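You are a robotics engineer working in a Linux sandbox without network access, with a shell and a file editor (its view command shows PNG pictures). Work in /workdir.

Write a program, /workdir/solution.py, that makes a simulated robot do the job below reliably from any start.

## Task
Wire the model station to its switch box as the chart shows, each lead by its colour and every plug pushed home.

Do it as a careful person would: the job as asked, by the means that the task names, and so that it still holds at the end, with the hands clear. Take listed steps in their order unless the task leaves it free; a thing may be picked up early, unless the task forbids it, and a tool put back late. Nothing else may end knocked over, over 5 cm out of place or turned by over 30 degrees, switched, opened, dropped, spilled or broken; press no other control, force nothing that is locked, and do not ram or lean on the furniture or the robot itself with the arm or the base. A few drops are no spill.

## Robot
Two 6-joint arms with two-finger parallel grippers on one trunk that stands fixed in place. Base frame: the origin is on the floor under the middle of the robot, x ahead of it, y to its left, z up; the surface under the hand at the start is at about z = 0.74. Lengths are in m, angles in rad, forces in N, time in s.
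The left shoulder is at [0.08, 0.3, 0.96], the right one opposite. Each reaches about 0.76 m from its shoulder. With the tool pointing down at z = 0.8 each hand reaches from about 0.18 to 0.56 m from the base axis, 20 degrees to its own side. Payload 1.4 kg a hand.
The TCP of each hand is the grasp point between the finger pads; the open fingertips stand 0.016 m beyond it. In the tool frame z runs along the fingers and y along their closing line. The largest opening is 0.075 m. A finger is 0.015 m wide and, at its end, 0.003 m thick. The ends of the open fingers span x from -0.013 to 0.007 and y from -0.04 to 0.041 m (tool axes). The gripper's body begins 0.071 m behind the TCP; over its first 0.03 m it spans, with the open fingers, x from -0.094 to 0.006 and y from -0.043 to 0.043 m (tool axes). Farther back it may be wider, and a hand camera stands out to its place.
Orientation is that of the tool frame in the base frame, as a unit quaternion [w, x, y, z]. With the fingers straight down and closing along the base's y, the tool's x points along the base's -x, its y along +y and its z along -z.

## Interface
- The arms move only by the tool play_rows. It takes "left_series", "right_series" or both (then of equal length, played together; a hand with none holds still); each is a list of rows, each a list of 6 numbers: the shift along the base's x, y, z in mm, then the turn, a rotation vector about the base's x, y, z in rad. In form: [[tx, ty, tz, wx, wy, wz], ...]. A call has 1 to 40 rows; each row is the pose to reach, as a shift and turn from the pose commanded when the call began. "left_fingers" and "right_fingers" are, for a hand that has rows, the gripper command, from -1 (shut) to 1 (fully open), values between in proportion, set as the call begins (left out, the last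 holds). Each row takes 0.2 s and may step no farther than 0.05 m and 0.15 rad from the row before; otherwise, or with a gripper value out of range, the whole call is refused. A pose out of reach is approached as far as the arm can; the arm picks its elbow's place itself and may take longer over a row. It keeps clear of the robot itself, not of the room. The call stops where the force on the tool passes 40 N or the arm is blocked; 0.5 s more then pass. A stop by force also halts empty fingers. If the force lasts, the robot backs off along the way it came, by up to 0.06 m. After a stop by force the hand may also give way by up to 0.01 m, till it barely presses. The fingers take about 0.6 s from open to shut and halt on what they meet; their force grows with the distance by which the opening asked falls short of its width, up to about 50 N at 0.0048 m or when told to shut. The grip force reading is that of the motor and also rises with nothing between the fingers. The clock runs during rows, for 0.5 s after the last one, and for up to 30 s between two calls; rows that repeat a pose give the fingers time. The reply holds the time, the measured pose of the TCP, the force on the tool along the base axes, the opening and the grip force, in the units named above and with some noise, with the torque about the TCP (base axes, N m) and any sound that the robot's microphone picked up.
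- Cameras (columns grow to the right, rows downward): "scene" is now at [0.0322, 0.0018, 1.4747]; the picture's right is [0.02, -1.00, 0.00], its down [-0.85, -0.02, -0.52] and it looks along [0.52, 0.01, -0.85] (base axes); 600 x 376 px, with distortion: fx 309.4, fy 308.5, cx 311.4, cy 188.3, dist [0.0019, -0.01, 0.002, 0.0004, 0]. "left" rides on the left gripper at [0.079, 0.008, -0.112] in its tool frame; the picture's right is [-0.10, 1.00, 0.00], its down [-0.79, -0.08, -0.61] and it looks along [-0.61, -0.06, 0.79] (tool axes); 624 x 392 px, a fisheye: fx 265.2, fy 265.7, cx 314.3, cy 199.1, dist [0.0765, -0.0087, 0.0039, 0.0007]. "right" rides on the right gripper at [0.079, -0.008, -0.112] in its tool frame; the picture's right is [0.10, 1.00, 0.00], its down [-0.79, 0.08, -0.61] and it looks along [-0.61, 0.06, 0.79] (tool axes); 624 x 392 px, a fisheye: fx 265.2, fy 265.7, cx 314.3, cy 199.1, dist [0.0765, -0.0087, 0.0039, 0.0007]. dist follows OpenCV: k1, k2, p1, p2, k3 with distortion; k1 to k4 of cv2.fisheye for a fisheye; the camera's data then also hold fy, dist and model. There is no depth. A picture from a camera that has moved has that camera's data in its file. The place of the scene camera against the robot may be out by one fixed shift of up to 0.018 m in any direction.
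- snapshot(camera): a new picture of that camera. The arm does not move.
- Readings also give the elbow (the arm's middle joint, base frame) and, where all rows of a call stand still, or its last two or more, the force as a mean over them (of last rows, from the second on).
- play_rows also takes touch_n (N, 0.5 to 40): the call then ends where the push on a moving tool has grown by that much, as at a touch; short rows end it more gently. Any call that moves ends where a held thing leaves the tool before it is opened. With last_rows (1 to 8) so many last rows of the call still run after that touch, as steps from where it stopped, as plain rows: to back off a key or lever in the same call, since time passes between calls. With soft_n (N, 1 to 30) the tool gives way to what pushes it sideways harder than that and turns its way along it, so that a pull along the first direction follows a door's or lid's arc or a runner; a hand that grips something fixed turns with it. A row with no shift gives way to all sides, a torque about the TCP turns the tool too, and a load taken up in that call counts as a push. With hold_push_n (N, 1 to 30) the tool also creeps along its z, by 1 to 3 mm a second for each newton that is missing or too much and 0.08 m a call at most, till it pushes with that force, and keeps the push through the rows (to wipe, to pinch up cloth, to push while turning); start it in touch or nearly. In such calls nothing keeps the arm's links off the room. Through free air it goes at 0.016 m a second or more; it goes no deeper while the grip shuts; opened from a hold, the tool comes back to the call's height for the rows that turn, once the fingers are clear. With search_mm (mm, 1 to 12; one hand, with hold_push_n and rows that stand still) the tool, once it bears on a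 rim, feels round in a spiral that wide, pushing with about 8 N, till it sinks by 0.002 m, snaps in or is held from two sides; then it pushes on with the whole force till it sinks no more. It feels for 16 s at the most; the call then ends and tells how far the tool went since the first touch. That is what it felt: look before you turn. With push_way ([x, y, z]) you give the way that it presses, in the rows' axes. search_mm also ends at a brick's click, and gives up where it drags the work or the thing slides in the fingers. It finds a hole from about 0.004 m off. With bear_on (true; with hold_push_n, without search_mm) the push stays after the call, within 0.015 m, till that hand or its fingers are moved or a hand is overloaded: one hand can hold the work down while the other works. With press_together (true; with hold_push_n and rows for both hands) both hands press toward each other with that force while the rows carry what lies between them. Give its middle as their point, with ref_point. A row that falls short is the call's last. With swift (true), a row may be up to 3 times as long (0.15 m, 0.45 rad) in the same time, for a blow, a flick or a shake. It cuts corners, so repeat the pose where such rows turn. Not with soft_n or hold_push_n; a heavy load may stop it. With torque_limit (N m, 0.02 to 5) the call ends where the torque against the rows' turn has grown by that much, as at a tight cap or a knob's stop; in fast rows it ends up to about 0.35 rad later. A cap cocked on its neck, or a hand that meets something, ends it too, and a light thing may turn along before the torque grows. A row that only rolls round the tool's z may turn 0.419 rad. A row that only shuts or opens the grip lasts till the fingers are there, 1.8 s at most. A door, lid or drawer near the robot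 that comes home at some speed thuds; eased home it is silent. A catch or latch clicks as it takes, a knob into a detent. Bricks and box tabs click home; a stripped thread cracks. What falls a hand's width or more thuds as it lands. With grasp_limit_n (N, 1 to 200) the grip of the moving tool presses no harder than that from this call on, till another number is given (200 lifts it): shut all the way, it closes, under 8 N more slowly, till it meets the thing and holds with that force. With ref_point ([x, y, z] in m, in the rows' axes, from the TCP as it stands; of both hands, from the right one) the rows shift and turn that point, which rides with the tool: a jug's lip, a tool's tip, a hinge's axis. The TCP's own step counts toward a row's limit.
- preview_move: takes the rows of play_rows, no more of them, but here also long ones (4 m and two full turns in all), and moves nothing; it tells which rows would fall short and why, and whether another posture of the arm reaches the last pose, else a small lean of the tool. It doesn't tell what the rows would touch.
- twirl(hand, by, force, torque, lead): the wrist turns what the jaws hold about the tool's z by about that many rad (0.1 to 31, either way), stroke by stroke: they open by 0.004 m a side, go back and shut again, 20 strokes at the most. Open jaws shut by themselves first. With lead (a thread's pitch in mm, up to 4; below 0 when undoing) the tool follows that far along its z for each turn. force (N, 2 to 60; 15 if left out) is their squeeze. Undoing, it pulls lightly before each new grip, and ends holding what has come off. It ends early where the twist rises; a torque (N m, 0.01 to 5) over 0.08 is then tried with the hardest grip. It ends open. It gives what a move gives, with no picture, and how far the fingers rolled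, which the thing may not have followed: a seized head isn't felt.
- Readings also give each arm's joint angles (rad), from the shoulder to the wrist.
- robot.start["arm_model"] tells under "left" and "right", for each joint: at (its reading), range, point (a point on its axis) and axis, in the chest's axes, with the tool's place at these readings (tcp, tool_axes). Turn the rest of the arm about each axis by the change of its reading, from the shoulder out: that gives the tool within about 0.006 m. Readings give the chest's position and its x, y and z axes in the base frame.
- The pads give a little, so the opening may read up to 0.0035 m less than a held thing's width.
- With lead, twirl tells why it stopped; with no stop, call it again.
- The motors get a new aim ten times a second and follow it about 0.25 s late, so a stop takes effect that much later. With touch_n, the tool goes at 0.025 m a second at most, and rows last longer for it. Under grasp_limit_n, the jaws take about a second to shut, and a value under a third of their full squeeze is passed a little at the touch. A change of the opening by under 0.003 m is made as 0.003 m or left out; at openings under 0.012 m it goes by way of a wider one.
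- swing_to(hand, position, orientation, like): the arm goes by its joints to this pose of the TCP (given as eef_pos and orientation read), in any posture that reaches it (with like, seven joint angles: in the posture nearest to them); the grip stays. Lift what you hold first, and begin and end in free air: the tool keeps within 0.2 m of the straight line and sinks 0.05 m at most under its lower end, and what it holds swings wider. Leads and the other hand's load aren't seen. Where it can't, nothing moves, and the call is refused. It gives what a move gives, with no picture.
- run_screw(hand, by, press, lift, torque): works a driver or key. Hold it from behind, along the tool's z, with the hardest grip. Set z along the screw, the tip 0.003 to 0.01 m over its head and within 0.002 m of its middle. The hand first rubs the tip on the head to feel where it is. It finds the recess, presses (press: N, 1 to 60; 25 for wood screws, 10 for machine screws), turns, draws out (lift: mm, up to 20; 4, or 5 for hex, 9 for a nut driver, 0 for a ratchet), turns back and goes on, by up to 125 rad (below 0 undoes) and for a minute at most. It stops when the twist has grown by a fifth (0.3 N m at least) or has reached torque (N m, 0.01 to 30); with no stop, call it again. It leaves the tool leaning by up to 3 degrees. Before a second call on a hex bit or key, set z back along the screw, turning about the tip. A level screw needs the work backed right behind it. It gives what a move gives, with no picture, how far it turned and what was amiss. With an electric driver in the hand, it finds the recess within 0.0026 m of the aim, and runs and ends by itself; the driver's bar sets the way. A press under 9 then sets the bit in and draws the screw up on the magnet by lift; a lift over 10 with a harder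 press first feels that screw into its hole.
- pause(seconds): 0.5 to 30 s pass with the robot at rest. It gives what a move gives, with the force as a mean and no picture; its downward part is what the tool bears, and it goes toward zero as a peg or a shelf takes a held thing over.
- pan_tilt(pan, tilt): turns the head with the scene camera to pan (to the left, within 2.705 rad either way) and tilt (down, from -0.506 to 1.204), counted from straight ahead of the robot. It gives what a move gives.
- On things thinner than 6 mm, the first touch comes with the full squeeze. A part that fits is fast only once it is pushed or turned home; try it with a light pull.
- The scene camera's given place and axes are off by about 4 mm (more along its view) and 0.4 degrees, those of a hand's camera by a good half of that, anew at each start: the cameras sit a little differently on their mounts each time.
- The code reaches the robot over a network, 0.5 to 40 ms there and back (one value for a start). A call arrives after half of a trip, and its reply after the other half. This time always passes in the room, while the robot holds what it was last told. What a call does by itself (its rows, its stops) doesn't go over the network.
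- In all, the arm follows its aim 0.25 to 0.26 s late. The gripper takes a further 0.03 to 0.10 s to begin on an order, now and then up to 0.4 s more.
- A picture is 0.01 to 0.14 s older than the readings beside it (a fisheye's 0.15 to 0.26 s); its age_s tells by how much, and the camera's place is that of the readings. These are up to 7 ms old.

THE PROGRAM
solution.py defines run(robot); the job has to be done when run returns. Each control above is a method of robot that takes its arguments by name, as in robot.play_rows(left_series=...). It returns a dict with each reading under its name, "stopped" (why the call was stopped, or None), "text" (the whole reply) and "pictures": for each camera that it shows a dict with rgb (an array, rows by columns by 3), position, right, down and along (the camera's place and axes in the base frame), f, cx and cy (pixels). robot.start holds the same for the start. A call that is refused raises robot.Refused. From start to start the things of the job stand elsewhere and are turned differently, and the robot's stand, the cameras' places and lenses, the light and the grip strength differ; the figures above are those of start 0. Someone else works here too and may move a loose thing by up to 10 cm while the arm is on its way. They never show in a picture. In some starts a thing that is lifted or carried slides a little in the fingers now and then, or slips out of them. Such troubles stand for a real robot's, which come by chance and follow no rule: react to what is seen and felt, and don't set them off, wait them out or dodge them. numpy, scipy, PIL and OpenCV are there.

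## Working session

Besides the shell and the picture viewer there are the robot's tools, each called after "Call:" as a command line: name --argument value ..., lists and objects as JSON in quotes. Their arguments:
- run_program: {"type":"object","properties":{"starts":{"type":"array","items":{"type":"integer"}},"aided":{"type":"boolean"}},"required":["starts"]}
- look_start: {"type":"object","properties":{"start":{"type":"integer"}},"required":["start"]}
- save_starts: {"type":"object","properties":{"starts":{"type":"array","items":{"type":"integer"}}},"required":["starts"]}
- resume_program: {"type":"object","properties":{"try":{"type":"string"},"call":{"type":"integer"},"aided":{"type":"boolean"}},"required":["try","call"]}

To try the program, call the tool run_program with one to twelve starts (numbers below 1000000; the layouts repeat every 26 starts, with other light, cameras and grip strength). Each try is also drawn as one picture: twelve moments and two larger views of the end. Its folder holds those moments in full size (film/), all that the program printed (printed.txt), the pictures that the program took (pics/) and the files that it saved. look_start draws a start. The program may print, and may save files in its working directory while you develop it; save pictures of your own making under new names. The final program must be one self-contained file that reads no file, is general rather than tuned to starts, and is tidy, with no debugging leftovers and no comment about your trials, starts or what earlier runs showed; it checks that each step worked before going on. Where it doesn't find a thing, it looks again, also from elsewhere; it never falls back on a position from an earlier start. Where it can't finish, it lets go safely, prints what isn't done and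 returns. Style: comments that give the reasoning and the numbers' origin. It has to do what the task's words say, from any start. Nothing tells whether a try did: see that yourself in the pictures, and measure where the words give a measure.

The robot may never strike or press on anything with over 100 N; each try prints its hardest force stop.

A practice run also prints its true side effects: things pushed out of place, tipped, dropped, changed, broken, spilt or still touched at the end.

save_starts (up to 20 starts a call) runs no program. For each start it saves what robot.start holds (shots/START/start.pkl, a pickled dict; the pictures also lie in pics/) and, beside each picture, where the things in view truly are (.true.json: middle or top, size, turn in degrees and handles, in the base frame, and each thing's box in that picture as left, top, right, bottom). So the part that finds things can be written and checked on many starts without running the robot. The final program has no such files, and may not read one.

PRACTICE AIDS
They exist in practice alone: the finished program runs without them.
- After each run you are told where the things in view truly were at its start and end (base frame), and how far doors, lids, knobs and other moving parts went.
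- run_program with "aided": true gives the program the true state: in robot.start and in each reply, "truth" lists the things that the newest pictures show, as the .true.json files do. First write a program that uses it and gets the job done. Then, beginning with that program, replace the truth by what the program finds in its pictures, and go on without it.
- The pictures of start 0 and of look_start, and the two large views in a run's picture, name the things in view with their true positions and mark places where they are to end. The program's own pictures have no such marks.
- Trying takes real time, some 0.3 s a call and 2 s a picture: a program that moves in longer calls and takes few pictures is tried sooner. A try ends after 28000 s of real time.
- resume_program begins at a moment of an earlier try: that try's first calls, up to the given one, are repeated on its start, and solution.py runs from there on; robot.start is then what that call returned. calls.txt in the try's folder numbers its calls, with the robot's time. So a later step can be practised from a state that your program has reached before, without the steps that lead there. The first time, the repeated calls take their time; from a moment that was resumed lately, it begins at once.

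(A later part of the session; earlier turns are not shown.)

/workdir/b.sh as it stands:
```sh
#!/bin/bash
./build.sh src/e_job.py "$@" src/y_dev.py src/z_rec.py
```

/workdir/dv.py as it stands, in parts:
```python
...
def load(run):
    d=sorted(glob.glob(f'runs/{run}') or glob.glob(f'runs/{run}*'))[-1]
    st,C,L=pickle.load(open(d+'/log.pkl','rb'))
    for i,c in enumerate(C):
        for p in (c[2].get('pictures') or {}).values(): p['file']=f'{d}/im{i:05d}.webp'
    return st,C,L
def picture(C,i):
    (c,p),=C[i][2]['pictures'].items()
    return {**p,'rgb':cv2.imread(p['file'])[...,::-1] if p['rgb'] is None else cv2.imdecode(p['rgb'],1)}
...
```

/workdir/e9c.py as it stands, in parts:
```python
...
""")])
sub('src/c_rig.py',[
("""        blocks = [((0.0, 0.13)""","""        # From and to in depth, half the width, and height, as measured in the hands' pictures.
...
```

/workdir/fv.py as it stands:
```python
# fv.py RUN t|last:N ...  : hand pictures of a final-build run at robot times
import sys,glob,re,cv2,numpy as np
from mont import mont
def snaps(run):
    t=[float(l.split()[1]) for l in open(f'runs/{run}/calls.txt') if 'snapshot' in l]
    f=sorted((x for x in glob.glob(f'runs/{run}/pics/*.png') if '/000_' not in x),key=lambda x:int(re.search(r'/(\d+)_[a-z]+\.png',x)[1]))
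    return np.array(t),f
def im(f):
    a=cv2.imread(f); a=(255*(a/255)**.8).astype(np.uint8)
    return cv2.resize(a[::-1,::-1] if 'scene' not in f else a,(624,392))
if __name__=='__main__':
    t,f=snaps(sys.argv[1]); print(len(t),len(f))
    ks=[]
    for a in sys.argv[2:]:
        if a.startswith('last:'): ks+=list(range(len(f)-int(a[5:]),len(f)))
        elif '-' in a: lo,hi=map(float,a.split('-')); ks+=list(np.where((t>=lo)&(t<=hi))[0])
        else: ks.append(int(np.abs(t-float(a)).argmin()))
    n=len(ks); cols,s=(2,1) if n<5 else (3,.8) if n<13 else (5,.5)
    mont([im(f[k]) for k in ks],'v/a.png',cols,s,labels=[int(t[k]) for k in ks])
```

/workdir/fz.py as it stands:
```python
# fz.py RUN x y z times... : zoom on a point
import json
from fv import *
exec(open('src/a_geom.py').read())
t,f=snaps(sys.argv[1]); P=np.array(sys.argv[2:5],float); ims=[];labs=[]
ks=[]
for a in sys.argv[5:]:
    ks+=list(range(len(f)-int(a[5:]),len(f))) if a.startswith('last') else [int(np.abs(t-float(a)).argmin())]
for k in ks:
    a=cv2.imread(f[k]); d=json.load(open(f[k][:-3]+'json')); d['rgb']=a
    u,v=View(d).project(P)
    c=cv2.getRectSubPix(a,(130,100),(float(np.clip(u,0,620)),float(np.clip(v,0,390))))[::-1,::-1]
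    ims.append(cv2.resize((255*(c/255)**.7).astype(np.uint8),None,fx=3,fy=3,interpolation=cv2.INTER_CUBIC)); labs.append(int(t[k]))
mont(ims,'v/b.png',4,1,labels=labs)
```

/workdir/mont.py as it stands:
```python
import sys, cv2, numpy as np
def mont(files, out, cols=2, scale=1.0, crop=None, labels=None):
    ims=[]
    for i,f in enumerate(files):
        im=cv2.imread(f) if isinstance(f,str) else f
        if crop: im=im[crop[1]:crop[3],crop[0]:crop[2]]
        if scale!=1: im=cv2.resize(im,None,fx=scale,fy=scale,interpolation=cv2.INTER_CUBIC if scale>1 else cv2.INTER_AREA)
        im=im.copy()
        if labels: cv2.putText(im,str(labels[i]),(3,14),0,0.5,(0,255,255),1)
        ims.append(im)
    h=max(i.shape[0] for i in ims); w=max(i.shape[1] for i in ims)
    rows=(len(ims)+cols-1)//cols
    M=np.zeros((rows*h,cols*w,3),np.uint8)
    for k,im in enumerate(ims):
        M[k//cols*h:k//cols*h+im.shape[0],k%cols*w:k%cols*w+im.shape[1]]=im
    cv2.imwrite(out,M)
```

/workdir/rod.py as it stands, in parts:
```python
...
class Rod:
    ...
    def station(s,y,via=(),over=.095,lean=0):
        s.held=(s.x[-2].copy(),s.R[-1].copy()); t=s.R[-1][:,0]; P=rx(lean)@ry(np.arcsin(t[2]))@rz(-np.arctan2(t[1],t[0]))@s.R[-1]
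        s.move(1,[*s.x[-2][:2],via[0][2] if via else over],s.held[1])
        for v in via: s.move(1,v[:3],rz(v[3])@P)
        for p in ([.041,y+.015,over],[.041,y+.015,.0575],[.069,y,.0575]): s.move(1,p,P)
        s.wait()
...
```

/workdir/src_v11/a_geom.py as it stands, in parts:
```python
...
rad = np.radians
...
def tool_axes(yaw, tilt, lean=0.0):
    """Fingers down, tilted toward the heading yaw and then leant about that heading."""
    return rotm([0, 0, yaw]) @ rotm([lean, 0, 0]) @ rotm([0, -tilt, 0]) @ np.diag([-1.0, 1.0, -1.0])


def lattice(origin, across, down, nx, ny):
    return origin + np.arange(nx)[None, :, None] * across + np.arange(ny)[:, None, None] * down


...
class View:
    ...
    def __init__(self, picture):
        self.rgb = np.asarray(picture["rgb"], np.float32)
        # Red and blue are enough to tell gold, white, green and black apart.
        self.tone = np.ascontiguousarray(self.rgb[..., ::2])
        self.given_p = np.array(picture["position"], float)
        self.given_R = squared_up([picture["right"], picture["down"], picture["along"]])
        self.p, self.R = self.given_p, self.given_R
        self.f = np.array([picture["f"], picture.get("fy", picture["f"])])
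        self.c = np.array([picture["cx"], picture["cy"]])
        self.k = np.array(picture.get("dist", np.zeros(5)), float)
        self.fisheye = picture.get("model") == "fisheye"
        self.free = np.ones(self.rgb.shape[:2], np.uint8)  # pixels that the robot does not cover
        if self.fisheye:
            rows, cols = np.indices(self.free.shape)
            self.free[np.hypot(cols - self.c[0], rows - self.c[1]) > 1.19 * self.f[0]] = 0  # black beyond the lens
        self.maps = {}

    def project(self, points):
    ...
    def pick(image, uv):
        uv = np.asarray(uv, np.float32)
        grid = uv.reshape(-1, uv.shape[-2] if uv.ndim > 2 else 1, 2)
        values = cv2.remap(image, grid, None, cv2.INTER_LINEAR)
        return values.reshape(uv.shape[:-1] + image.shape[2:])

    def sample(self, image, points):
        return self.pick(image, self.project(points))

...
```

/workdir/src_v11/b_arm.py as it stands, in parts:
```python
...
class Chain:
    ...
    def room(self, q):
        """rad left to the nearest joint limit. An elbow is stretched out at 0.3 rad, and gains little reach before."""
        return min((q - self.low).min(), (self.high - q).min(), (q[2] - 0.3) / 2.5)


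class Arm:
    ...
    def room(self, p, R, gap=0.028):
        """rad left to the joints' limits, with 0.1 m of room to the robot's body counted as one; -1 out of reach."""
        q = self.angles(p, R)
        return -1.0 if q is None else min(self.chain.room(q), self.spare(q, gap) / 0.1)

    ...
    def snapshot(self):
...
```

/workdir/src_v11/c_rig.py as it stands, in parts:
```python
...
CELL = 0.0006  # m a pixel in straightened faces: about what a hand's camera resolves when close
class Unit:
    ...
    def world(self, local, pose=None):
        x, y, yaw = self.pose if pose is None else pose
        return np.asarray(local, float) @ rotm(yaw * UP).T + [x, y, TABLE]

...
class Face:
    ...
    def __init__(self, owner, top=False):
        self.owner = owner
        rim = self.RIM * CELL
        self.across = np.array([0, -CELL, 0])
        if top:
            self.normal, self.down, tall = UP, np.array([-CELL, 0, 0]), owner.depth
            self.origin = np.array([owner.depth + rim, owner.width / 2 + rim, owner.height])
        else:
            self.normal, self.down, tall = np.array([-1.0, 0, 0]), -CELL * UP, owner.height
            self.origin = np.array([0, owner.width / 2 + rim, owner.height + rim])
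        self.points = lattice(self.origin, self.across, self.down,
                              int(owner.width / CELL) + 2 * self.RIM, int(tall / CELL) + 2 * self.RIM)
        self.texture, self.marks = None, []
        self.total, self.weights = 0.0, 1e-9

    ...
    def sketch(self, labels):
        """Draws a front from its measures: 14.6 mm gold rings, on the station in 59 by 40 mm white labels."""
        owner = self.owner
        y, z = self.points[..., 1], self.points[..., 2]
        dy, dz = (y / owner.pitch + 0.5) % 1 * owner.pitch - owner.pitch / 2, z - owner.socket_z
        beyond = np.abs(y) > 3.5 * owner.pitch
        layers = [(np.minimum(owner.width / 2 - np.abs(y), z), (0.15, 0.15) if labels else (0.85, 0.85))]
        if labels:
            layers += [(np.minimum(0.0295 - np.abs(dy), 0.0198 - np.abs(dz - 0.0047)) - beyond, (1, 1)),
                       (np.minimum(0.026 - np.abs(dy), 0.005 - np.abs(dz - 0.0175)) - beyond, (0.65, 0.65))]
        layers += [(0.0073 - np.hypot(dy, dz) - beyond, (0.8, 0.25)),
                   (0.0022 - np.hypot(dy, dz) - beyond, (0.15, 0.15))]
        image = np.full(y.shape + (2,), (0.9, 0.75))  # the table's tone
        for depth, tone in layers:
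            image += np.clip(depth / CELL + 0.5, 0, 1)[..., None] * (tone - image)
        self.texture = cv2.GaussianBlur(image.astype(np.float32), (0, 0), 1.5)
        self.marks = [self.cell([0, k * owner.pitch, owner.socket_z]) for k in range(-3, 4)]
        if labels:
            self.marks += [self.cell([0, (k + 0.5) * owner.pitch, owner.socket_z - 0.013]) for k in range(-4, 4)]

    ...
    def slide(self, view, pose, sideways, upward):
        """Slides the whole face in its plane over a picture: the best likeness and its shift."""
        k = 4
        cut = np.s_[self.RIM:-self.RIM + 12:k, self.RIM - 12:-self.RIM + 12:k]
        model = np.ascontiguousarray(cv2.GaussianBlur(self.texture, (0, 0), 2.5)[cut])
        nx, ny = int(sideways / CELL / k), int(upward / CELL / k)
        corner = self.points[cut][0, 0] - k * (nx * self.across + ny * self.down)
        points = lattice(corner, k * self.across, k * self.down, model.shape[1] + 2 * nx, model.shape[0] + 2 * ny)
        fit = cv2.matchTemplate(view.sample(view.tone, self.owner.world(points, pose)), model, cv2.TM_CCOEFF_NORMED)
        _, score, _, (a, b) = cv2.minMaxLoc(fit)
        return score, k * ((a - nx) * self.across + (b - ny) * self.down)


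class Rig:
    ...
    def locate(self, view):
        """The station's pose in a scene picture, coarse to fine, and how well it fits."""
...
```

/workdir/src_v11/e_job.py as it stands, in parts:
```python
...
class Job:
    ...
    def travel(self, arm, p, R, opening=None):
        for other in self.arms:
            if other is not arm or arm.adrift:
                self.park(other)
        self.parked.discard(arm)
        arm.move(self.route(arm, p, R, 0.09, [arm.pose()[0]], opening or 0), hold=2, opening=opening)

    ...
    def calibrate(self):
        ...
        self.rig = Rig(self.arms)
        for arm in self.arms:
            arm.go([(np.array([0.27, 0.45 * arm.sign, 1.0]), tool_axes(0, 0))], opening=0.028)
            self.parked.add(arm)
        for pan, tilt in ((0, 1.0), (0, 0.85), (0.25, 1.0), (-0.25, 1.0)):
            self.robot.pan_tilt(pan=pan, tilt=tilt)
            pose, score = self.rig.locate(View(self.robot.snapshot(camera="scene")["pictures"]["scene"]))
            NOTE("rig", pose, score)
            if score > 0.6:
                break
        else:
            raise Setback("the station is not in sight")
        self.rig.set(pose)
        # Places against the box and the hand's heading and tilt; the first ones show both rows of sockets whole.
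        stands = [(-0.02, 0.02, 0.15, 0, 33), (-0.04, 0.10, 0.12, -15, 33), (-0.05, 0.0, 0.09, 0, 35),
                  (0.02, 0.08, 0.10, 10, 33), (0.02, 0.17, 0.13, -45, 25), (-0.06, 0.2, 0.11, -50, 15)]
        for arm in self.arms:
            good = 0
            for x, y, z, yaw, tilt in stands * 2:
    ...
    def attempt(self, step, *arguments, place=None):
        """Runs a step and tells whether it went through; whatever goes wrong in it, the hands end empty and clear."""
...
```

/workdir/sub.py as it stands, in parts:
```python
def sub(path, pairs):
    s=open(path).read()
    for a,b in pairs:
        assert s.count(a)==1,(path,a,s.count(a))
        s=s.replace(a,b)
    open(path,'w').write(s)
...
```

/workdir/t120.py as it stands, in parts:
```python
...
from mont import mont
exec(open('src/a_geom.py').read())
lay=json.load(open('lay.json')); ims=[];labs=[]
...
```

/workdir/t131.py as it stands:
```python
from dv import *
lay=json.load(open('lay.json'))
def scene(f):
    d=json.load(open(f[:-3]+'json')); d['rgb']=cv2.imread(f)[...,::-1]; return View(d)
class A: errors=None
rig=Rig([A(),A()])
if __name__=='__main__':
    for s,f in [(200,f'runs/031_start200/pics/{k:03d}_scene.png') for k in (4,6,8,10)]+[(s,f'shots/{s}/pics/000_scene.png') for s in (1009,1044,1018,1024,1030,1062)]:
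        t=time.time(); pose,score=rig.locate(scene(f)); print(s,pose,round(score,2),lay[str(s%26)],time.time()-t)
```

```bash
cd /workdir && cat t112.py fh.py; python fz.py 031_start199 0.52 0.136 0.798 last:8
```

```text
# insertion durations from calls.txt + pics json
from fv import *
import json
for d in sorted(glob.glob(f'runs/{sys.argv[1]}_start*')):
    run=d.split('/')[1]; t,f=snaps(run)
    L=[l.split() for l in open(d+'/calls.txt')]; idx=[i for i,l in enumerate(L) if l[3]=='snapshot']
    P=[np.array(json.load(open(x[:-3]+'json'))['position']) for x in f]
    out=[]
    for k in range(2,min(len(idx),len(P))-1):
        if idx[k-1]-idx[k-2]==6 and idx[k]-idx[k-1]==6:
            n=idx[k+1]-idx[k]
            out.append(str(n)+(f'@{int(t[k])}' if n>45 else ''))
    print(run,' '.join(out))
# fh.py RUN:t ... : the three insertion pictures ending at time t, zoomed on the fingers
from fv import *
ims=[];labs=[]
for a in sys.argv[1:]:
    run,tt=a.split(':'); run=run.replace('_','_start'); t,f=snaps(run); k=int(np.abs(t-float(tt)).argmin())
    for j in (k-1,k):
        c=im(f[j])[130:270,235:385]
        ims.append(cv2.resize((255*(c/255)**.75).astype(np.uint8),None,fx=2.6,fy=2.6,interpolation=cv2.INTER_CUBIC)); labs.append(f'{run[9:]}:{int(t[j])}')
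mont(ims,'v/b.png',4,1,labels=labs)
```

View /workdir/v/b.png

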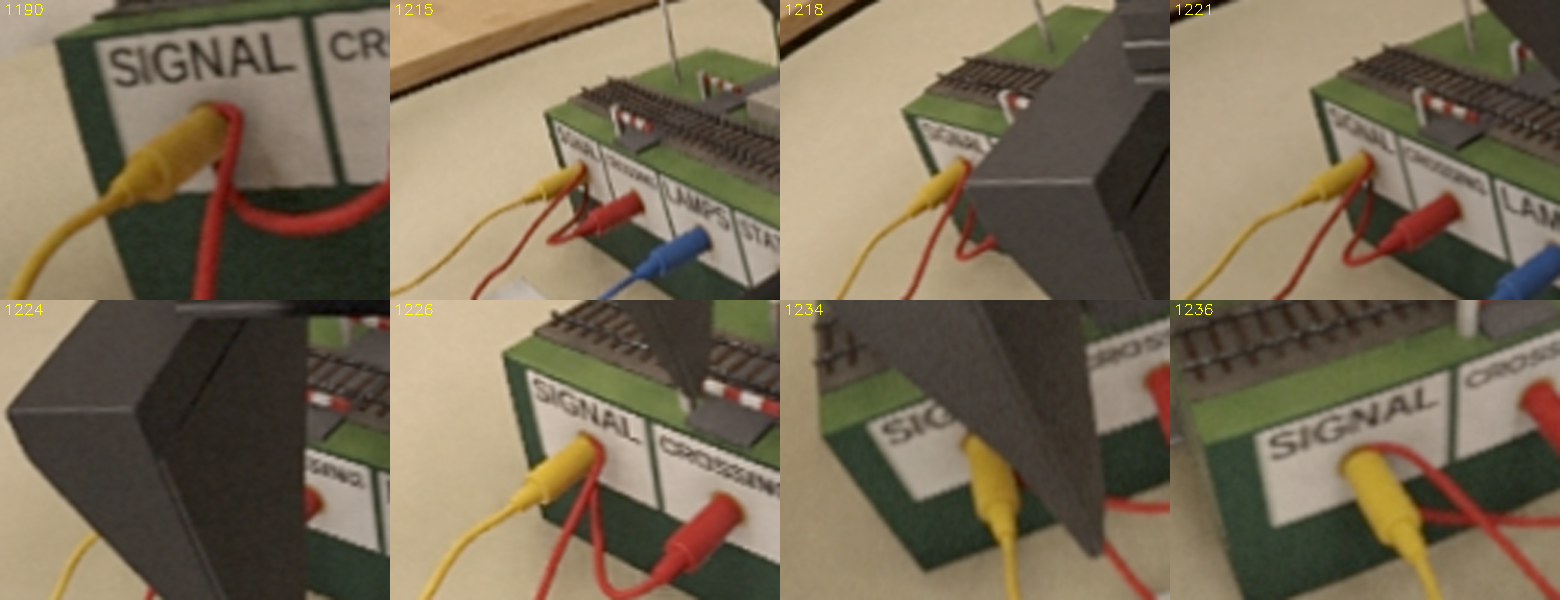

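```bash
cd /workdir && python - <<'E'
from fv import *
import json
t,f=snaps('031_start199')
for k in range(len(t)):
    if 560<t[k]<1000: print(int(t[k]),f[k].split('/')[-1][:-4],np.round(json.load(open(f[k][:-3]+'json'))['position'],3),end=' | ')
E
```

```text
561 464_left [0.261 0.079 0.817] | 567 471_left [0.254 0.093 0.822] | 588 485_left [0.277 0.351 0.982] | 595 487_left [0.284 0.174 0.894] | 596 490_left [0.286 0.173 0.83 ] | 618 512_left [0.352 0.106 0.856] | 624 518_left [0.369 0.105 0.856] | 630 525_left [0.361 0.088 0.856] | 658 541_left [0.271 0.159 0.981] | 664 544_left [0.355 0.256 0.89 ] | 666 546_left [0.355 0.257 0.826] | 688 568_left [0.246 0.038 0.814] | 694 574_left [0.258 0.037 0.817] | 701 581_left [0.253 0.052 0.827] | 728 597_left [0.296 0.163 0.984] | 732 599_left [0.253 0.153 0.962] | 734 601_left [0.254 0.15  0.899] | 756 619_left [0.314 0.207 0.981] | 760 621_left [0.298 0.141 0.963] | 762 623_left [0.298 0.142 0.898] | 784 642_left [0.336 0.204 0.982] | 788 644_left [0.217 0.144 0.895] | 790 646_left [0.216 0.142 0.829] | 808 665_left [0.353 0.137 0.858] | 814 671_left [0.368 0.137 0.855] | 821 678_left [0.357 0.153 0.848] | 888 711_left [0.351 0.233 0.985] | 892 713_left [0.425 0.334 0.889] | 894 715_left [0.426 0.336 0.825] | 919 741_left [ 0.247 -0.005  0.82 ] | 924 747_left [ 0.262 -0.006  0.819] | 931 753_left [0.255 0.009 0.817] | 952 767_left [0.392 0.234 0.982] | 957 770_left [0.32  0.085 0.893] | 959 772_left [0.321 0.084 0.83 ] | 980 794_left [ 0.352 -0.07   0.858] | 986 800_left [ 0.375 -0.07   0.855] | 992 806_left [ 0.367 -0.086  0.854] | 
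```

```bash
cd /workdir && python fv.py 031_start199 588 658 688 728 732 734 756 784 788 790 808 821
```

```text
128 128
```

View /workdir/v/a.png

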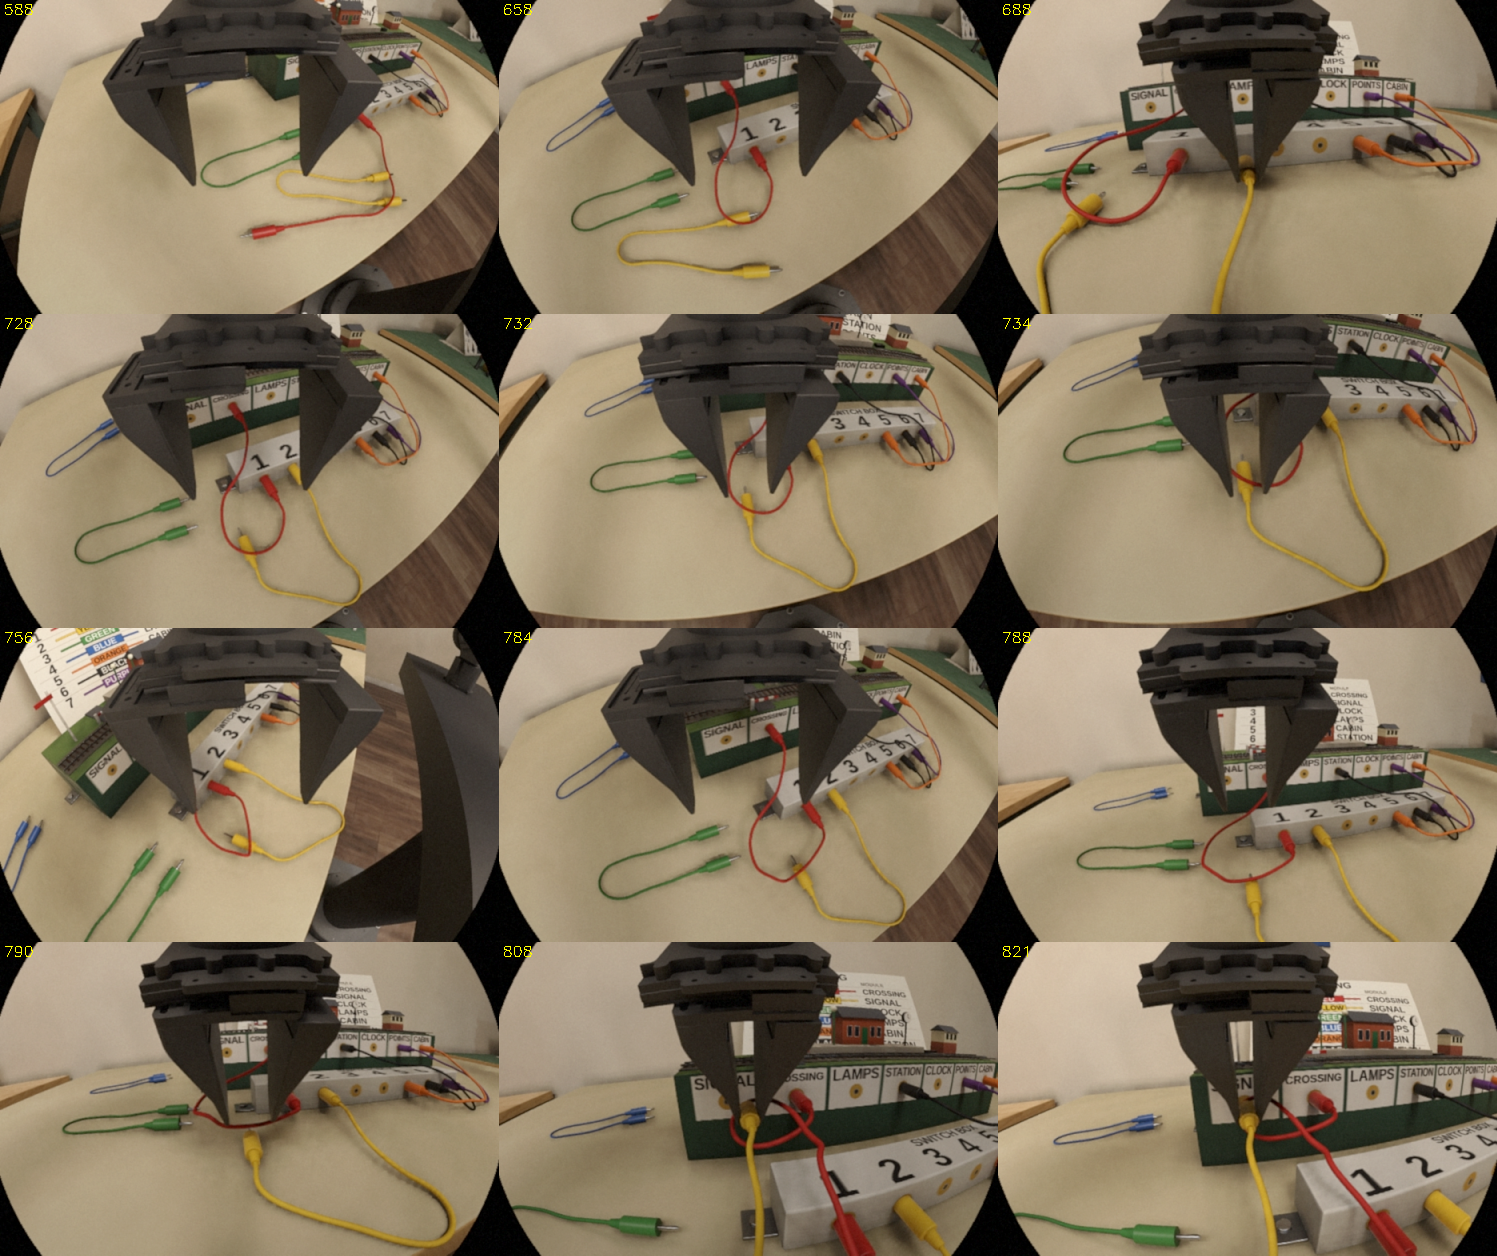

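```bash
cd /workdir && python - <<'E'
from sub import sub
sub('src/a_geom.py',[("""        self.tone = np.ascontiguousarray(self.rgb[..., ::2])
""","""        self.tone = np.ascontiguousarray(self.rgb[..., ::2])
        # The station's green has a quarter more green than red, in sun and shade alike.
        self.green = np.clip(4 * np.log((self.rgb[..., 1] + 5) / (self.rgb[..., 0] + 5)), 0, 1)
""")])
sub('src/c_rig.py',[("""        self.texture, self.marks = None, []
""","""        self.texture, self.green, self.marks = None, None, []
"""),
("""        layers = [(np.minimum(owner.width / 2 - np.abs(y), z), (0.15, 0.15) if labels else (0.85, 0.85))]
""","""        layers = [(np.minimum(owner.width / 2 - np.abs(y), z), (0.15, 0.15, 1) if labels else (0.85, 0.85, 0))]
"""),
("- beyond, (1, 1)),","- beyond, (1, 1, 0)),"),("(0.65, 0.65))]","(0.65, 0.65, 0))]"),("(0.8, 0.25)),","(0.8, 0.25, 0)),"),("- beyond, (0.15, 0.15))]","- beyond, (0.15, 0.15, 0))]"),
("""        image = np.full(y.shape + (2,), (0.9, 0.75))  # the table's tone
""","""        image = np.full(y.shape + (3,), (0.9, 0.75, 0))  # the table's tone, and how green it is
"""),
("""        self.texture = cv2.GaussianBlur(image.astype(np.float32), (0, 0), 1.5)
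""","""        image = cv2.GaussianBlur(image.astype(np.float32), (0, 0), 1.5)
        self.texture, self.green = image[..., :2].copy(), image[..., 2].copy()
"""),
("""        model = np.ascontiguousarray(cv2.GaussianBlur(self.texture, (0, 0), 2.5)[cut])
        nx, ny = int(sideways / CELL / k), int(upward / CELL / k)
        corner = self.points[cut][0, 0] - k * (nx * self.across + ny * self.down)
        points = lattice(corner, k * self.across, k * self.down, model.shape[1] + 2 * nx, model.shape[0] + 2 * ny)
        fit = cv2.matchTemplate(view.sample(view.tone, self.owner.world(points, pose)), model, cv2.TM_CCOEFF_NORMED)
""","""        (rows, cols, _), nx, ny = self.points[cut].shape, int(sideways / CELL / k), int(upward / CELL / k)
        corner = self.points[cut][0, 0] - k * (nx * self.across + ny * self.down)
        pixels = view.project(self.owner.world(lattice(corner, k * self.across, k * self.down, cols + 2 * nx,
                                                       rows + 2 * ny), pose))
        fit = np.mean([cv2.matchTemplate(view.pick(image, pixels), cv2.GaussianBlur(model, (0, 0), 2.5)[cut].copy(),
                                         cv2.TM_CCOEFF_NORMED)
                       for image, model in ((view.tone, self.texture), (view.green, self.green))], 0)
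""")])
E
python t131.py
```

```text
200 [ 0.486  -0.1584  0.    ] 0.59 [0.466, -0.144] 3.2168850898742676
200 [ 0.486  -0.1584  0.    ] 0.6 [0.466, -0.144] 3.2122390270233154
200 [ 0.486  -0.1584  0.    ] 0.61 [0.466, -0.144] 3.275031089782715
200 [ 0.488  -0.1584  0.    ] 0.6 [0.466, -0.144] 3.3602724075317383
1009 [0.574  0.1056 0.    ] 0.68 [0.576, 0.096] 3.4468579292297363
1044 [0.532  0.0048 0.    ] 0.83 [0.54, 0.0024] 3.507418632507324
1018 [ 0.524  -0.0168  0.    ] 0.87 [0.54, 0.0024] 3.4085988998413086
1024 [0.508  0.0984 0.    ] 0.94 [0.516, 0.1032] 3.418238878250122
1030 [0.444  0.0456 0.    ] 0.84 [0.414, 0.0504] 3.293069362640381
1062 [0.524 0.012 0.01 ] 0.89 [0.548, 0.0048] 3.2907602787017822
```

```bash
cd /workdir && cat > t132.py <<'E'
from t131 import *
import os
ims=[]
for s in [200]+list(range(1000,1078)):
    v=scene(f'shots/{s}/pics/000_scene.png' if s!=200 else 'runs/031_start200/pics/004_scene.png')
    T=json.load(open(f'shots/{s}/pics/000_scene.true.json'))
    if s==200: print(str(T)[:600])
    break
E
python t132.py
```

```text
{'time_s': 0.0, 'things': [{'name': 'red lead', 'centre': [0.296, 0.158, 0.743], 'corners': [[0.27, 0.092, 0.746], [0.31, 0.089, 0.746], [0.315, 0.21, 0.742], [0.286, 0.213, 0.742]], 'top_z': 0.746, 'box': [197, 239, 247, 264]}, {'name': 'red plug', 'centre': [0.269, 0.069, 0.746], 'size': [0.012, 0.012, 0.05], 'yaw': 169.0, 'tilt': 90, 'foot_top_z': [0.74, 0.753], 'box': [247, 250, 268, 257]}, {'name': 'red plug', 'centre': [0.309, 0.066, 0.746], 'size': [0.012, 0.012, 0.05], 'yaw': 1.0, 'tilt': 90, 'foot_top_z': [0.74, 0.753], 'box': [246, 235, 266, 241]}, {'name': 'yellow lead', 'centre': [
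```

```bash
cd /workdir && cat > t132.py <<'E'
from t131 import *
ims=[];labs=[]
for s in [200]+list(range(1000,1078)):
    v=scene(f'shots/{s}/pics/000_scene.png' if s!=200 else 'runs/031_start200/pics/004_scene.png')
    pose,score=rig.locate(v); L=lay[str(s%26)]
    print(s,np.round(pose-[*L,0],2),round(score,2),end=' | ')
    P=rig.station.world(rig.front.points[::3,::3],pose)
    ims.append(np.vstack([v.sample(v.rgb,P)[...,::-1],255*v.sample(v.green,P)[...,None].repeat(3,2)]).astype(np.uint8)); labs.append(f'{s} {score:.2f}')
o=np.argsort([float(l.split()[1]) for l in labs])[:30]
mont([ims[k] for k in o],'v/a.png',6,labels=[labs[k] for k in o])
E
python t132.py
```

```text
200 [ 0.02 -0.01  0.  ] 0.59 | 1000 [-0.01  0.    0.  ] 0.84 | 1001 [0.03 0.   0.01] 0.92 | 1002 [-0.    0.01 -0.01] 0.84 | 1003 [ 0.01 -0.    0.  ] 0.86 | 1004 [ 0.01 -0.    0.  ] 0.67 | 1005 [ 0.01 -0.01 -0.01] 0.85 | 1006 [ 0.01 -0.02  0.  ] 0.84 | 1007 [0.   0.01 0.  ] 0.8 | 1008 [0.01 0.01 0.  ] 0.62 | 1009 [-0.    0.01  0.  ] 0.68 | 1010 [-0.02  0.    0.  ] 0.83 | 1011 [ 0.    0.01 -0.01] 0.86 | 1012 [-0. -0.  0.] 0.88 | 1013 [0.   0.02 0.01] 0.85 | 1014 [-0.01  0.01  0.  ] 0.63 | 1015 [-0.02 -0.01  0.  ] 0.85 | 1016 [-0.02  0.01  0.01] 0.84 | 1017 [0.01 0.   0.  ] 0.8 | 1018 [-0.02 -0.02  0.  ] 0.87 | 1019 [-0.01 -0.02  0.  ] 0.88 | 1020 [-0.01 -0.02  0.  ] 0.86 | 1021 [ 0.   -0.   -0.01] 0.73 | 1022 [-0. -0.  0.] 0.82 | 1023 [-0.   -0.01  0.  ] 0.84 | 1024 [-0.01 -0.    0.  ] 0.94 | 1025 [ 0.01  0.02 -0.01] 0.9 | 1026 [ 0.01 -0.01  0.  ] 0.91 | 1027 [0.02 0.   0.  ] 0.85 | 1028 [ 0.   -0.01  0.  ] 0.85 | 1029 [ 0.01 -0.02  0.  ] 0.78 | 1030 [ 0.03 -0.    0.  ] 0.84 | 1031 [0. 0. 0.] 0.76 | 1032 [ 0.02 -0.02 -0.01] 0.84 | 1033 [ 0.    0.03 -0.01] 0.79 | 1034 [0.01 0.   0.  ] 0.58 | 1035 [0.01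 0.01 0.  ] 0.82 | 1036 [-0.02 -0.01  0.  ] 0.86 | 1037 [ 0.   -0.01  0.01] 0.81 | 1038 [ 0.01 -0.    0.  ] 0.85 | 1039 [ 0.01  0.   -0.01] 0.85 | 1040 [0.02 0.   0.  ] 0.83 | 1041 [-0.01 -0.   -0.01] 0.86 | 1042 [-0.    0.01  0.  ] 0.83 | 1043 [-0.01 -0.01 -0.01] 0.79 | 1044 [-0.01  0.    0.  ] 0.83 | 1045 [-0.   -0.01  0.  ] 0.79 | 1046 [-0.01 -0.   -0.01] 0.66 | 1047 [ 0.01 -0.01  0.01] 0.67 | 1048 [0.02 0.   0.  ] 0.81 | 1049 [0.02 0.   0.  ] 0.74 | 1050 [ 0.01 -0.01  0.  ] 0.85 | 1051 [0.01 0.01 0.01] 0.63 | 1052 [0.01 0.01 0.  ] 0.82 | 1053 [ 0.03 -0.    0.  ] 0.89 | 1054 [ 0.02 -0.01  0.  ] 0.81 | 1055 [ 0.02 -0.02 -0.01] 0.65 | 1056 [0.02 0.01 0.01] 0.78 | 1057 [ 0.    0.01 -0.01] 0.8 | 1058 [ 0.   -0.01  0.  ] 0.88 | 1059 [0.   0.01 0.  ] 0.85 | 1060 [ 0.02  0.   -0.01] 0.59 | 1061 [-0.    0.01  0.  ] 0.84 | 1062 [-0.02  0.01  0.01] 0.89 | 1063 [0.02 0.01 0.  ] 0.88 | 1064 [-0.01 -0.01  0.01] 0.86 | 1065 [-0.  0.  0.] 0.81 | 1066 [0.02 0.   0.01] 0.86 | 1067 [-0.02 -0.01  0.01] 0.88 | 1068 [-0.02  0.01  0.  ] 0.81 | 1069 [ 0.   -0.01 -0.01] 0.8 | 1070 [ 0. -0.  0.] 0.82 | 1071 [ 0. -0.  0.] 0.72 | 1072 [0. 0. 0.] 0.82 | 1073 [-0.01 -0.01  0.  ] 0.84 | 1074 [0.02 0.   0.  ] 0.83 | 1075 [0.01 0.   0.  ] 0.86 | 1076 [ 0.02 -0.    0.  ] 0.84 | 1077 [-0.    0.01  0.  ] 0.65 | 
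```

View /workdir/v/a.png

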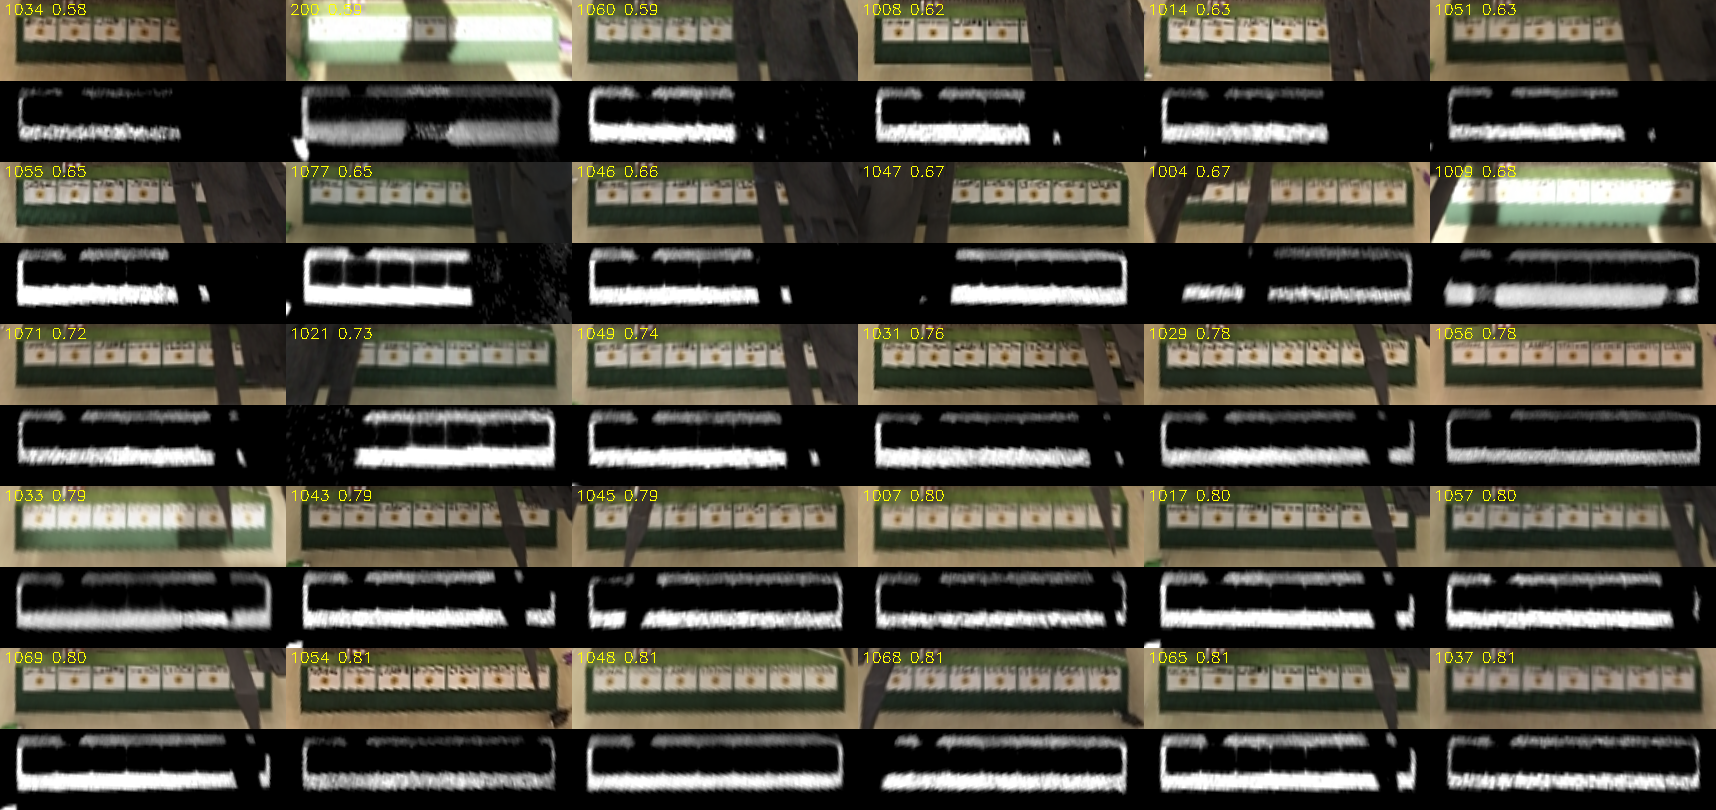

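```bash
cd /workdir && python - <<'E'
from sub import sub
sub('src/e_job.py',[("""            if score > 0.6:
                break
""","""            if score > 0.45:  # 0.8 in even light, 0.6 when bleached by the sun or half hidden
                break
""")])
E
cat > src/x4.py <<'E'


def _only(self):
    if not self.attempt(self.calibrate):
        arm = self.arms[1]
        for x, y, z, yaw, tilt in [(-0.02, 0.02, 0.15, 0, 33), (-0.04, 0.10, 0.12, -15, 33), (-0.05, 0.0, 0.09, 0, 35), (0.02, 0.08, 0.10, 10, 33), (0.02, 0.17, 0.13, -45, 25), (-0.06, 0.2, 0.11, -50, 15)]:
            p, R = self.rig.box.world([x, y * arm.sign, z]), tool_axes(rad(yaw * arm.sign), rad(tilt))
            if arm.room(p, R) > 0.05:
                self.travel(arm, p, R); arm.snapshot()
        for arm in self.arms:
            if self.tints.get(arm) is None: self.tints[arm] = np.array([170., 150, 110])
    self.attempt(self.search)
Job.run = _only
E
./b.sh src/x4.py; python lint.py | grep -v unused
```

```text
never used: []
```

Call:
run_program --starts '[200,1009,1044,1033]' --aided true

```text
start 200: the program ran to its end; ended at 120 s after 64 calls; force stops 0; side effects: none; picture: runs/036_start200/film.png
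truly, at the start (base frame, m): red lead middle [0.296, 0.158, 0.743]; red plug middle [0.269, 0.069, 0.746], turned 169.0 degrees; red plug middle [0.309, 0.066, 0.746], turned 1.0 degrees; yellow lead middle [0.374, 0.224, 0.743]; yellow plug middle [0.347, 0.135, 0.746], turned 0.0 degrees; yellow plug middle [0.387, 0.132, 0.746], turned 157.0 degrees; green lead middle [0.496, 0.159, 0.743]; green plug middle [0.43, 0.096, 0.746], turned 139.0 degrees; green plug middle [0.463, 0.074, 0.746], turned 140.0 degrees; blue lead middle [0.643, 0.216, 0.743]; blue plug middle [0.629, 0.124, 0.746], turned 7.0 degrees; blue plug middle [0.669, 0.127, 0.746], turned 32.0 degrees; orange lead middle [0.317, -0.465, 0.743]; orange plug middle [0.294, -0.376, 0.746], turned 10.0 degrees; orange plug middle [0.335, -0.374, 0.746], turned 12.0 degrees; black lead middle [0.332, -0.53, 0.744]
truly, at the end (base frame, m): red lead middle [0.296, 0.158, 0.743]; red plug middle [0.269, 0.069, 0.746], turned 169.0 degrees; red plug middle [0.309, 0.066, 0.746], turned 1.0 degrees; yellow lead middle [0.374, 0.224, 0.743]; yellow plug middle [0.347, 0.135, 0.746], turned 0.0 degrees; yellow plug middle [0.387, 0.132, 0.746], turned 157.0 degrees; green lead middle [0.496, 0.159, 0.743]; green plug middle [0.43, 0.096, 0.746], turned 139.0 degrees; green plug middle [0.463, 0.074, 0.746], turned 140.0 degrees; blue lead middle [0.643, 0.216, 0.743]; orange lead middle [0.317, -0.465, 0.743]; orange plug middle [0.294, -0.376, 0.746], turned 10.0 degrees; orange plug middle [0.335, -0.374, 0.746], turned 12.0 degrees; black lead middle [0.332, -0.53, 0.744]; black plug middle [0.351, -0.44, 0.746], turned 155.0 degrees; black plug middle [0.388, -0.457, 0.746], turned 155.0 degrees
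!28 None: the left camera does not find the sockets

start 1009: the program ran to its end; ended at 125 s after 64 calls; force stops 0; side effects: none; picture: runs/036_start1009/film.png
truly, at the start (base frame, m): red lead middle [0.43, 0.482, 0.743]; red plug middle [0.369, 0.412, 0.746], turned 148.0 degrees; red plug middle [0.404, 0.393, 0.746], turned 152.0 degrees; yellow lead middle [0.489, 0.489, 0.743]; yellow plug middle [0.461, 0.402, 0.746], turned -15.0 degrees; yellow plug middle [0.5, 0.396, 0.746], turned 17.0 degrees; green lead middle [0.456, 0.396, 0.743]; green plug middle [0.42, 0.311, 0.746], turned 11.0 degrees; green plug middle [0.459, 0.304, 0.746], turned 158.0 degrees; blue lead middle [0.624, 0.515, 0.743]; orange lead middle [0.419, -0.193, 0.743]; orange plug middle [0.399, -0.104, 0.746], turned 10.0 degrees; orange plug middle [0.439, -0.103, 0.746], turned 5.0 degrees; black lead middle [0.49, -0.259, 0.743]; black plug middle [0.449, -0.177, 0.746], turned -168.0 degrees; black plug middle [0.487, -0.167, 0.746], turned -172.0 degrees
truly, at the end (base frame, m): red lead middle [0.43, 0.482, 0.743]; red plug middle [0.369, 0.412, 0.746], turned 148.0 degrees; red plug middle [0.404, 0.393, 0.746], turned 152.0 degrees; yellow lead middle [0.489, 0.489, 0.743]; yellow plug middle [0.461, 0.402, 0.746], turned -15.0 degrees; yellow plug middle [0.5, 0.396, 0.746], turned 17.0 degrees; green lead middle [0.456, 0.396, 0.743]; green plug middle [0.42, 0.311, 0.746], turned 11.0 degrees; green plug middle [0.459, 0.304, 0.746], turned 158.0 degrees; blue lead middle [0.624, 0.515, 0.743]; blue plug middle [0.685, 0.446, 0.746], turned 57.0 degrees; orange lead middle [0.419, -0.193, 0.743]; orange plug middle [0.399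, -0.104, 0.746], turned 10.0 degrees; orange plug middle [0.439, -0.103, 0.746], turned 5.0 degrees; black lead middle [0.49, -0.259, 0.743]; black plug middle [0.449, -0.177, 0.746], turned -168.0 degrees
!28 None: the left camera does not find the sockets

start 1044: the program ran to its end; ended at 99 s after 56 calls; force stops 0; side effects: none; picture: runs/036_start1044/film.png
truly, at the start (base frame, m): red lead middle [0.398, 0.241, 0.743]; red plug middle [0.345, 0.166, 0.746], turned 150.0 degrees; red plug middle [0.381, 0.15, 0.746], turned -15.0 degrees; yellow lead middle [0.319, 0.346, 0.743]; yellow plug middle [0.339, 0.255, 0.746], turned 29.0 degrees; yellow plug middle [0.373, 0.272, 0.746], turned -162.0 degrees; green lead middle [0.48, 0.35, 0.743]; green plug middle [0.476, 0.258, 0.746], turned -177.0 degrees; green plug middle [0.515, 0.265, 0.746], turned -176.0 degrees; blue lead middle [0.578, 0.38, 0.743]; blue plug middle [0.589, 0.289, 0.746], turned 23.0 degrees; blue plug middle [0.626, 0.302, 0.746], turned 47.0 degrees; orange lead middle [0.328, -0.325, 0.743]; orange plug middle [0.309, -0.235, 0.746], turned 7.0 degrees; orange plug middle [0.349, -0.235, 0.746], turned 7.0 degrees; black lead middle [0.435, -0.339, 0.743]
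truly, at the end (base frame, m): red lead middle [0.398, 0.241, 0.743]; red plug middle [0.345, 0.166, 0.746], turned 150.0 degrees; red plug middle [0.381, 0.15, 0.746], turned -15.0 degrees; yellow lead middle [0.319, 0.346, 0.743]; yellow plug middle [0.339, 0.255, 0.746], turned 29.0 degrees; yellow plug middle [0.373, 0.272, 0.746], turned -162.0 degrees; green lead middle [0.48, 0.35, 0.743]; green plug middle [0.476, 0.258, 0.746], turned -177.0 degrees; green plug middle [0.515, 0.265, 0.746], turned -176.0 degrees; blue lead middle [0.578, 0.38, 0.743]; orange lead middle [0.328, -0.325, 0.743]; orange plug middle [0.309, -0.235, 0.746], turned 7.0 degrees; orange plug middle [0.349, -0.235, 0.746], turned 7.0 degrees; black lead middle [0.435, -0.339, 0.743]; black plug middle [0.395, -0.256, 0.746], turned -172.0 degrees; black plug middle [0.434, -0.247, 0.746], turned -178.0 degrees

start 1033: the program ran to its end; ended at 100 s after 52 calls; force stops 0; side effects: none; picture: runs/036_start1033/film.png
truly, at the start (base frame, m): red lead middle [0.243, 0.25, 0.743]; red plug middle [0.195, 0.171, 0.746], turned 155.0 degrees; red plug middle [0.233, 0.158, 0.746], turned -13.0 degrees; yellow lead middle [0.36, 0.377, 0.743]; yellow plug middle [0.306, 0.302, 0.746], turned -10.0 degrees; yellow plug middle [0.343, 0.286, 0.746], turned 166.0 degrees; green lead middle [0.335, 0.287, 0.743]; green plug middle [0.286, 0.21, 0.746], turned 148.0 degrees; green plug middle [0.323, 0.196, 0.746], turned 103.0 degrees; blue lead middle [0.448, 0.36, 0.743]; blue plug middle [0.441, 0.268, 0.746], turned 12.0 degrees; blue plug middle [0.48, 0.273, 0.746], turned 36.0 degrees; orange lead middle [0.26, -0.505, 0.743]; orange plug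 middle [0.236, -0.416, 0.746], turned 10.0 degrees; orange plug middle [0.276, -0.414, 0.746], turned 10.0 degrees; black lead middle [0.362, -0.427, 0.743]
truly, at the end (base frame, m): red lead middle [0.243, 0.25, 0.743]; red plug middle [0.195, 0.171, 0.746], turned 155.0 degrees; red plug middle [0.233, 0.158, 0.746], turned -13.0 degrees; yellow lead middle [0.36, 0.377, 0.743]; yellow plug middle [0.306, 0.302, 0.746], turned -10.0 degrees; yellow plug middle [0.343, 0.286, 0.746], turned 166.0 degrees; green lead middle [0.335, 0.287, 0.743]; green plug middle [0.286, 0.21, 0.746], turned 148.0 degrees; green plug middle [0.323, 0.196, 0.746], turned 103.0 degrees; blue lead middle [0.448, 0.36, 0.743]; blue plug middle [0.441, 0.268, 0.746], turned 12.0 degrees; orange lead middle [0.26, -0.505, 0.743]; orange plug middle [0.236, -0.416, 0.746], turned 10.0 degrees; orange plug middle [0.276, -0.414, 0.746], turned 10.0 degrees; black lead middle [0.362, -0.427, 0.743]; black plug middle [0.334, -0.339, 0.746], turned 180.0 degrees
```

```bash
cd /workdir; for s in 200 1009 1044 1033; do grep -E " (cal|rig) " runs/036_start$s/dev.txt | cut -d' ' -f1,3- | tr '\n' '|'; echo; done; python - <<'E'
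from dv import *
ims=[];labs=[]
for s in (200,1009):
    st,C,L=load(f'036_start{s}')
    ks=[i for i,c in enumerate(C) if c[0]=='snapshot' and c[1]['camera']!='scene']
    l=[k for k in ks if C[k][1]['camera']=='left'][:3]; r=[k for k in ks if C[k][1]['camera']=='right'][:4]
    for k in l+[r[0],r[2],r[3]]: ims.append(picture(C,k)['rgb'][::-1,::-1,::-1]); labs.append(f'{s}:{k}')
mont(ims,'v/a.png',3,labels=labs)
E
```

```text
4 [0.4860 -0.1584 0.0000] 0.5846|6 left 0 (12 12 0.3104)|8 left 0 (10 10 0.2225)|10 left 0 (9 9 0.2882)|12 left 0 (11 11 0.2875)|14 left 0 None|16 left 0 None|18 left 0 (12 12 0.3267)|20 left 0 (9 10 0.5267)|22 left 0 (9 9 0.2912)|24 left 0 (11 11 0.1945)|26 left 0 None|28 left 0 None|
4 [0.5740 0.1056 0.0000] 0.6941|6 left 0 (15 15 0.1185)|8 left 0 (14 14 0.07477)|10 left 0 (14 14 0.1299)|12 left 0 (15 15 0.121)|14 left 0 None|16 left 0 None|18 left 0 (6 9 0.401)|20 left 0 (13 13 0.0696)|22 left 0 (14 14 0.1594)|24 left 0 (15 15 0.1344)|26 left 0 None|28 left 0 None|
4 [0.5320 0.0048 0.0000] 0.82|6 left 1 (17 17 0.3708)|8 left 2 (18 18 0.3565)|10 left 3 (12 12 0.3498)|12 left 4 (18 18 0.3719)|14 left 5 (7 7 0.2969)|16 left 6 (7 7 0.2397)|19 right 1 (19 20 0.3513)|21 right 2 (16 16 0.3086)|23 right 3 (13 13 0.318)|25 right 4 (17 17 0.3696)|27 right 4 None|29 right 4 None|31 right 5 (18 19 0.4028)|33 right 6 (17 17 0.3459)|
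4 [0.4240 -0.0360 -0.0100] 0.7959|6 left 1 (22 22 0.2254)|8 left 2 (19 20 0.3143)|10 left 3 (20 20 0.1891)|12 left 4 (8 8 0.3573)|14 left 5 (7 7 0.3348)|16 left 6 (22 22 0.362)|19 right 1 (22 22 0.2293)|21 right 2 (19 19 0.3554)|23 right 3 (19 19 0.2592)|25 right 3 None|27 right 4 (9 9 0.3276)|29 right 5 (22 22 0.269)|31 right 6 (21 21 0.2693)|
```

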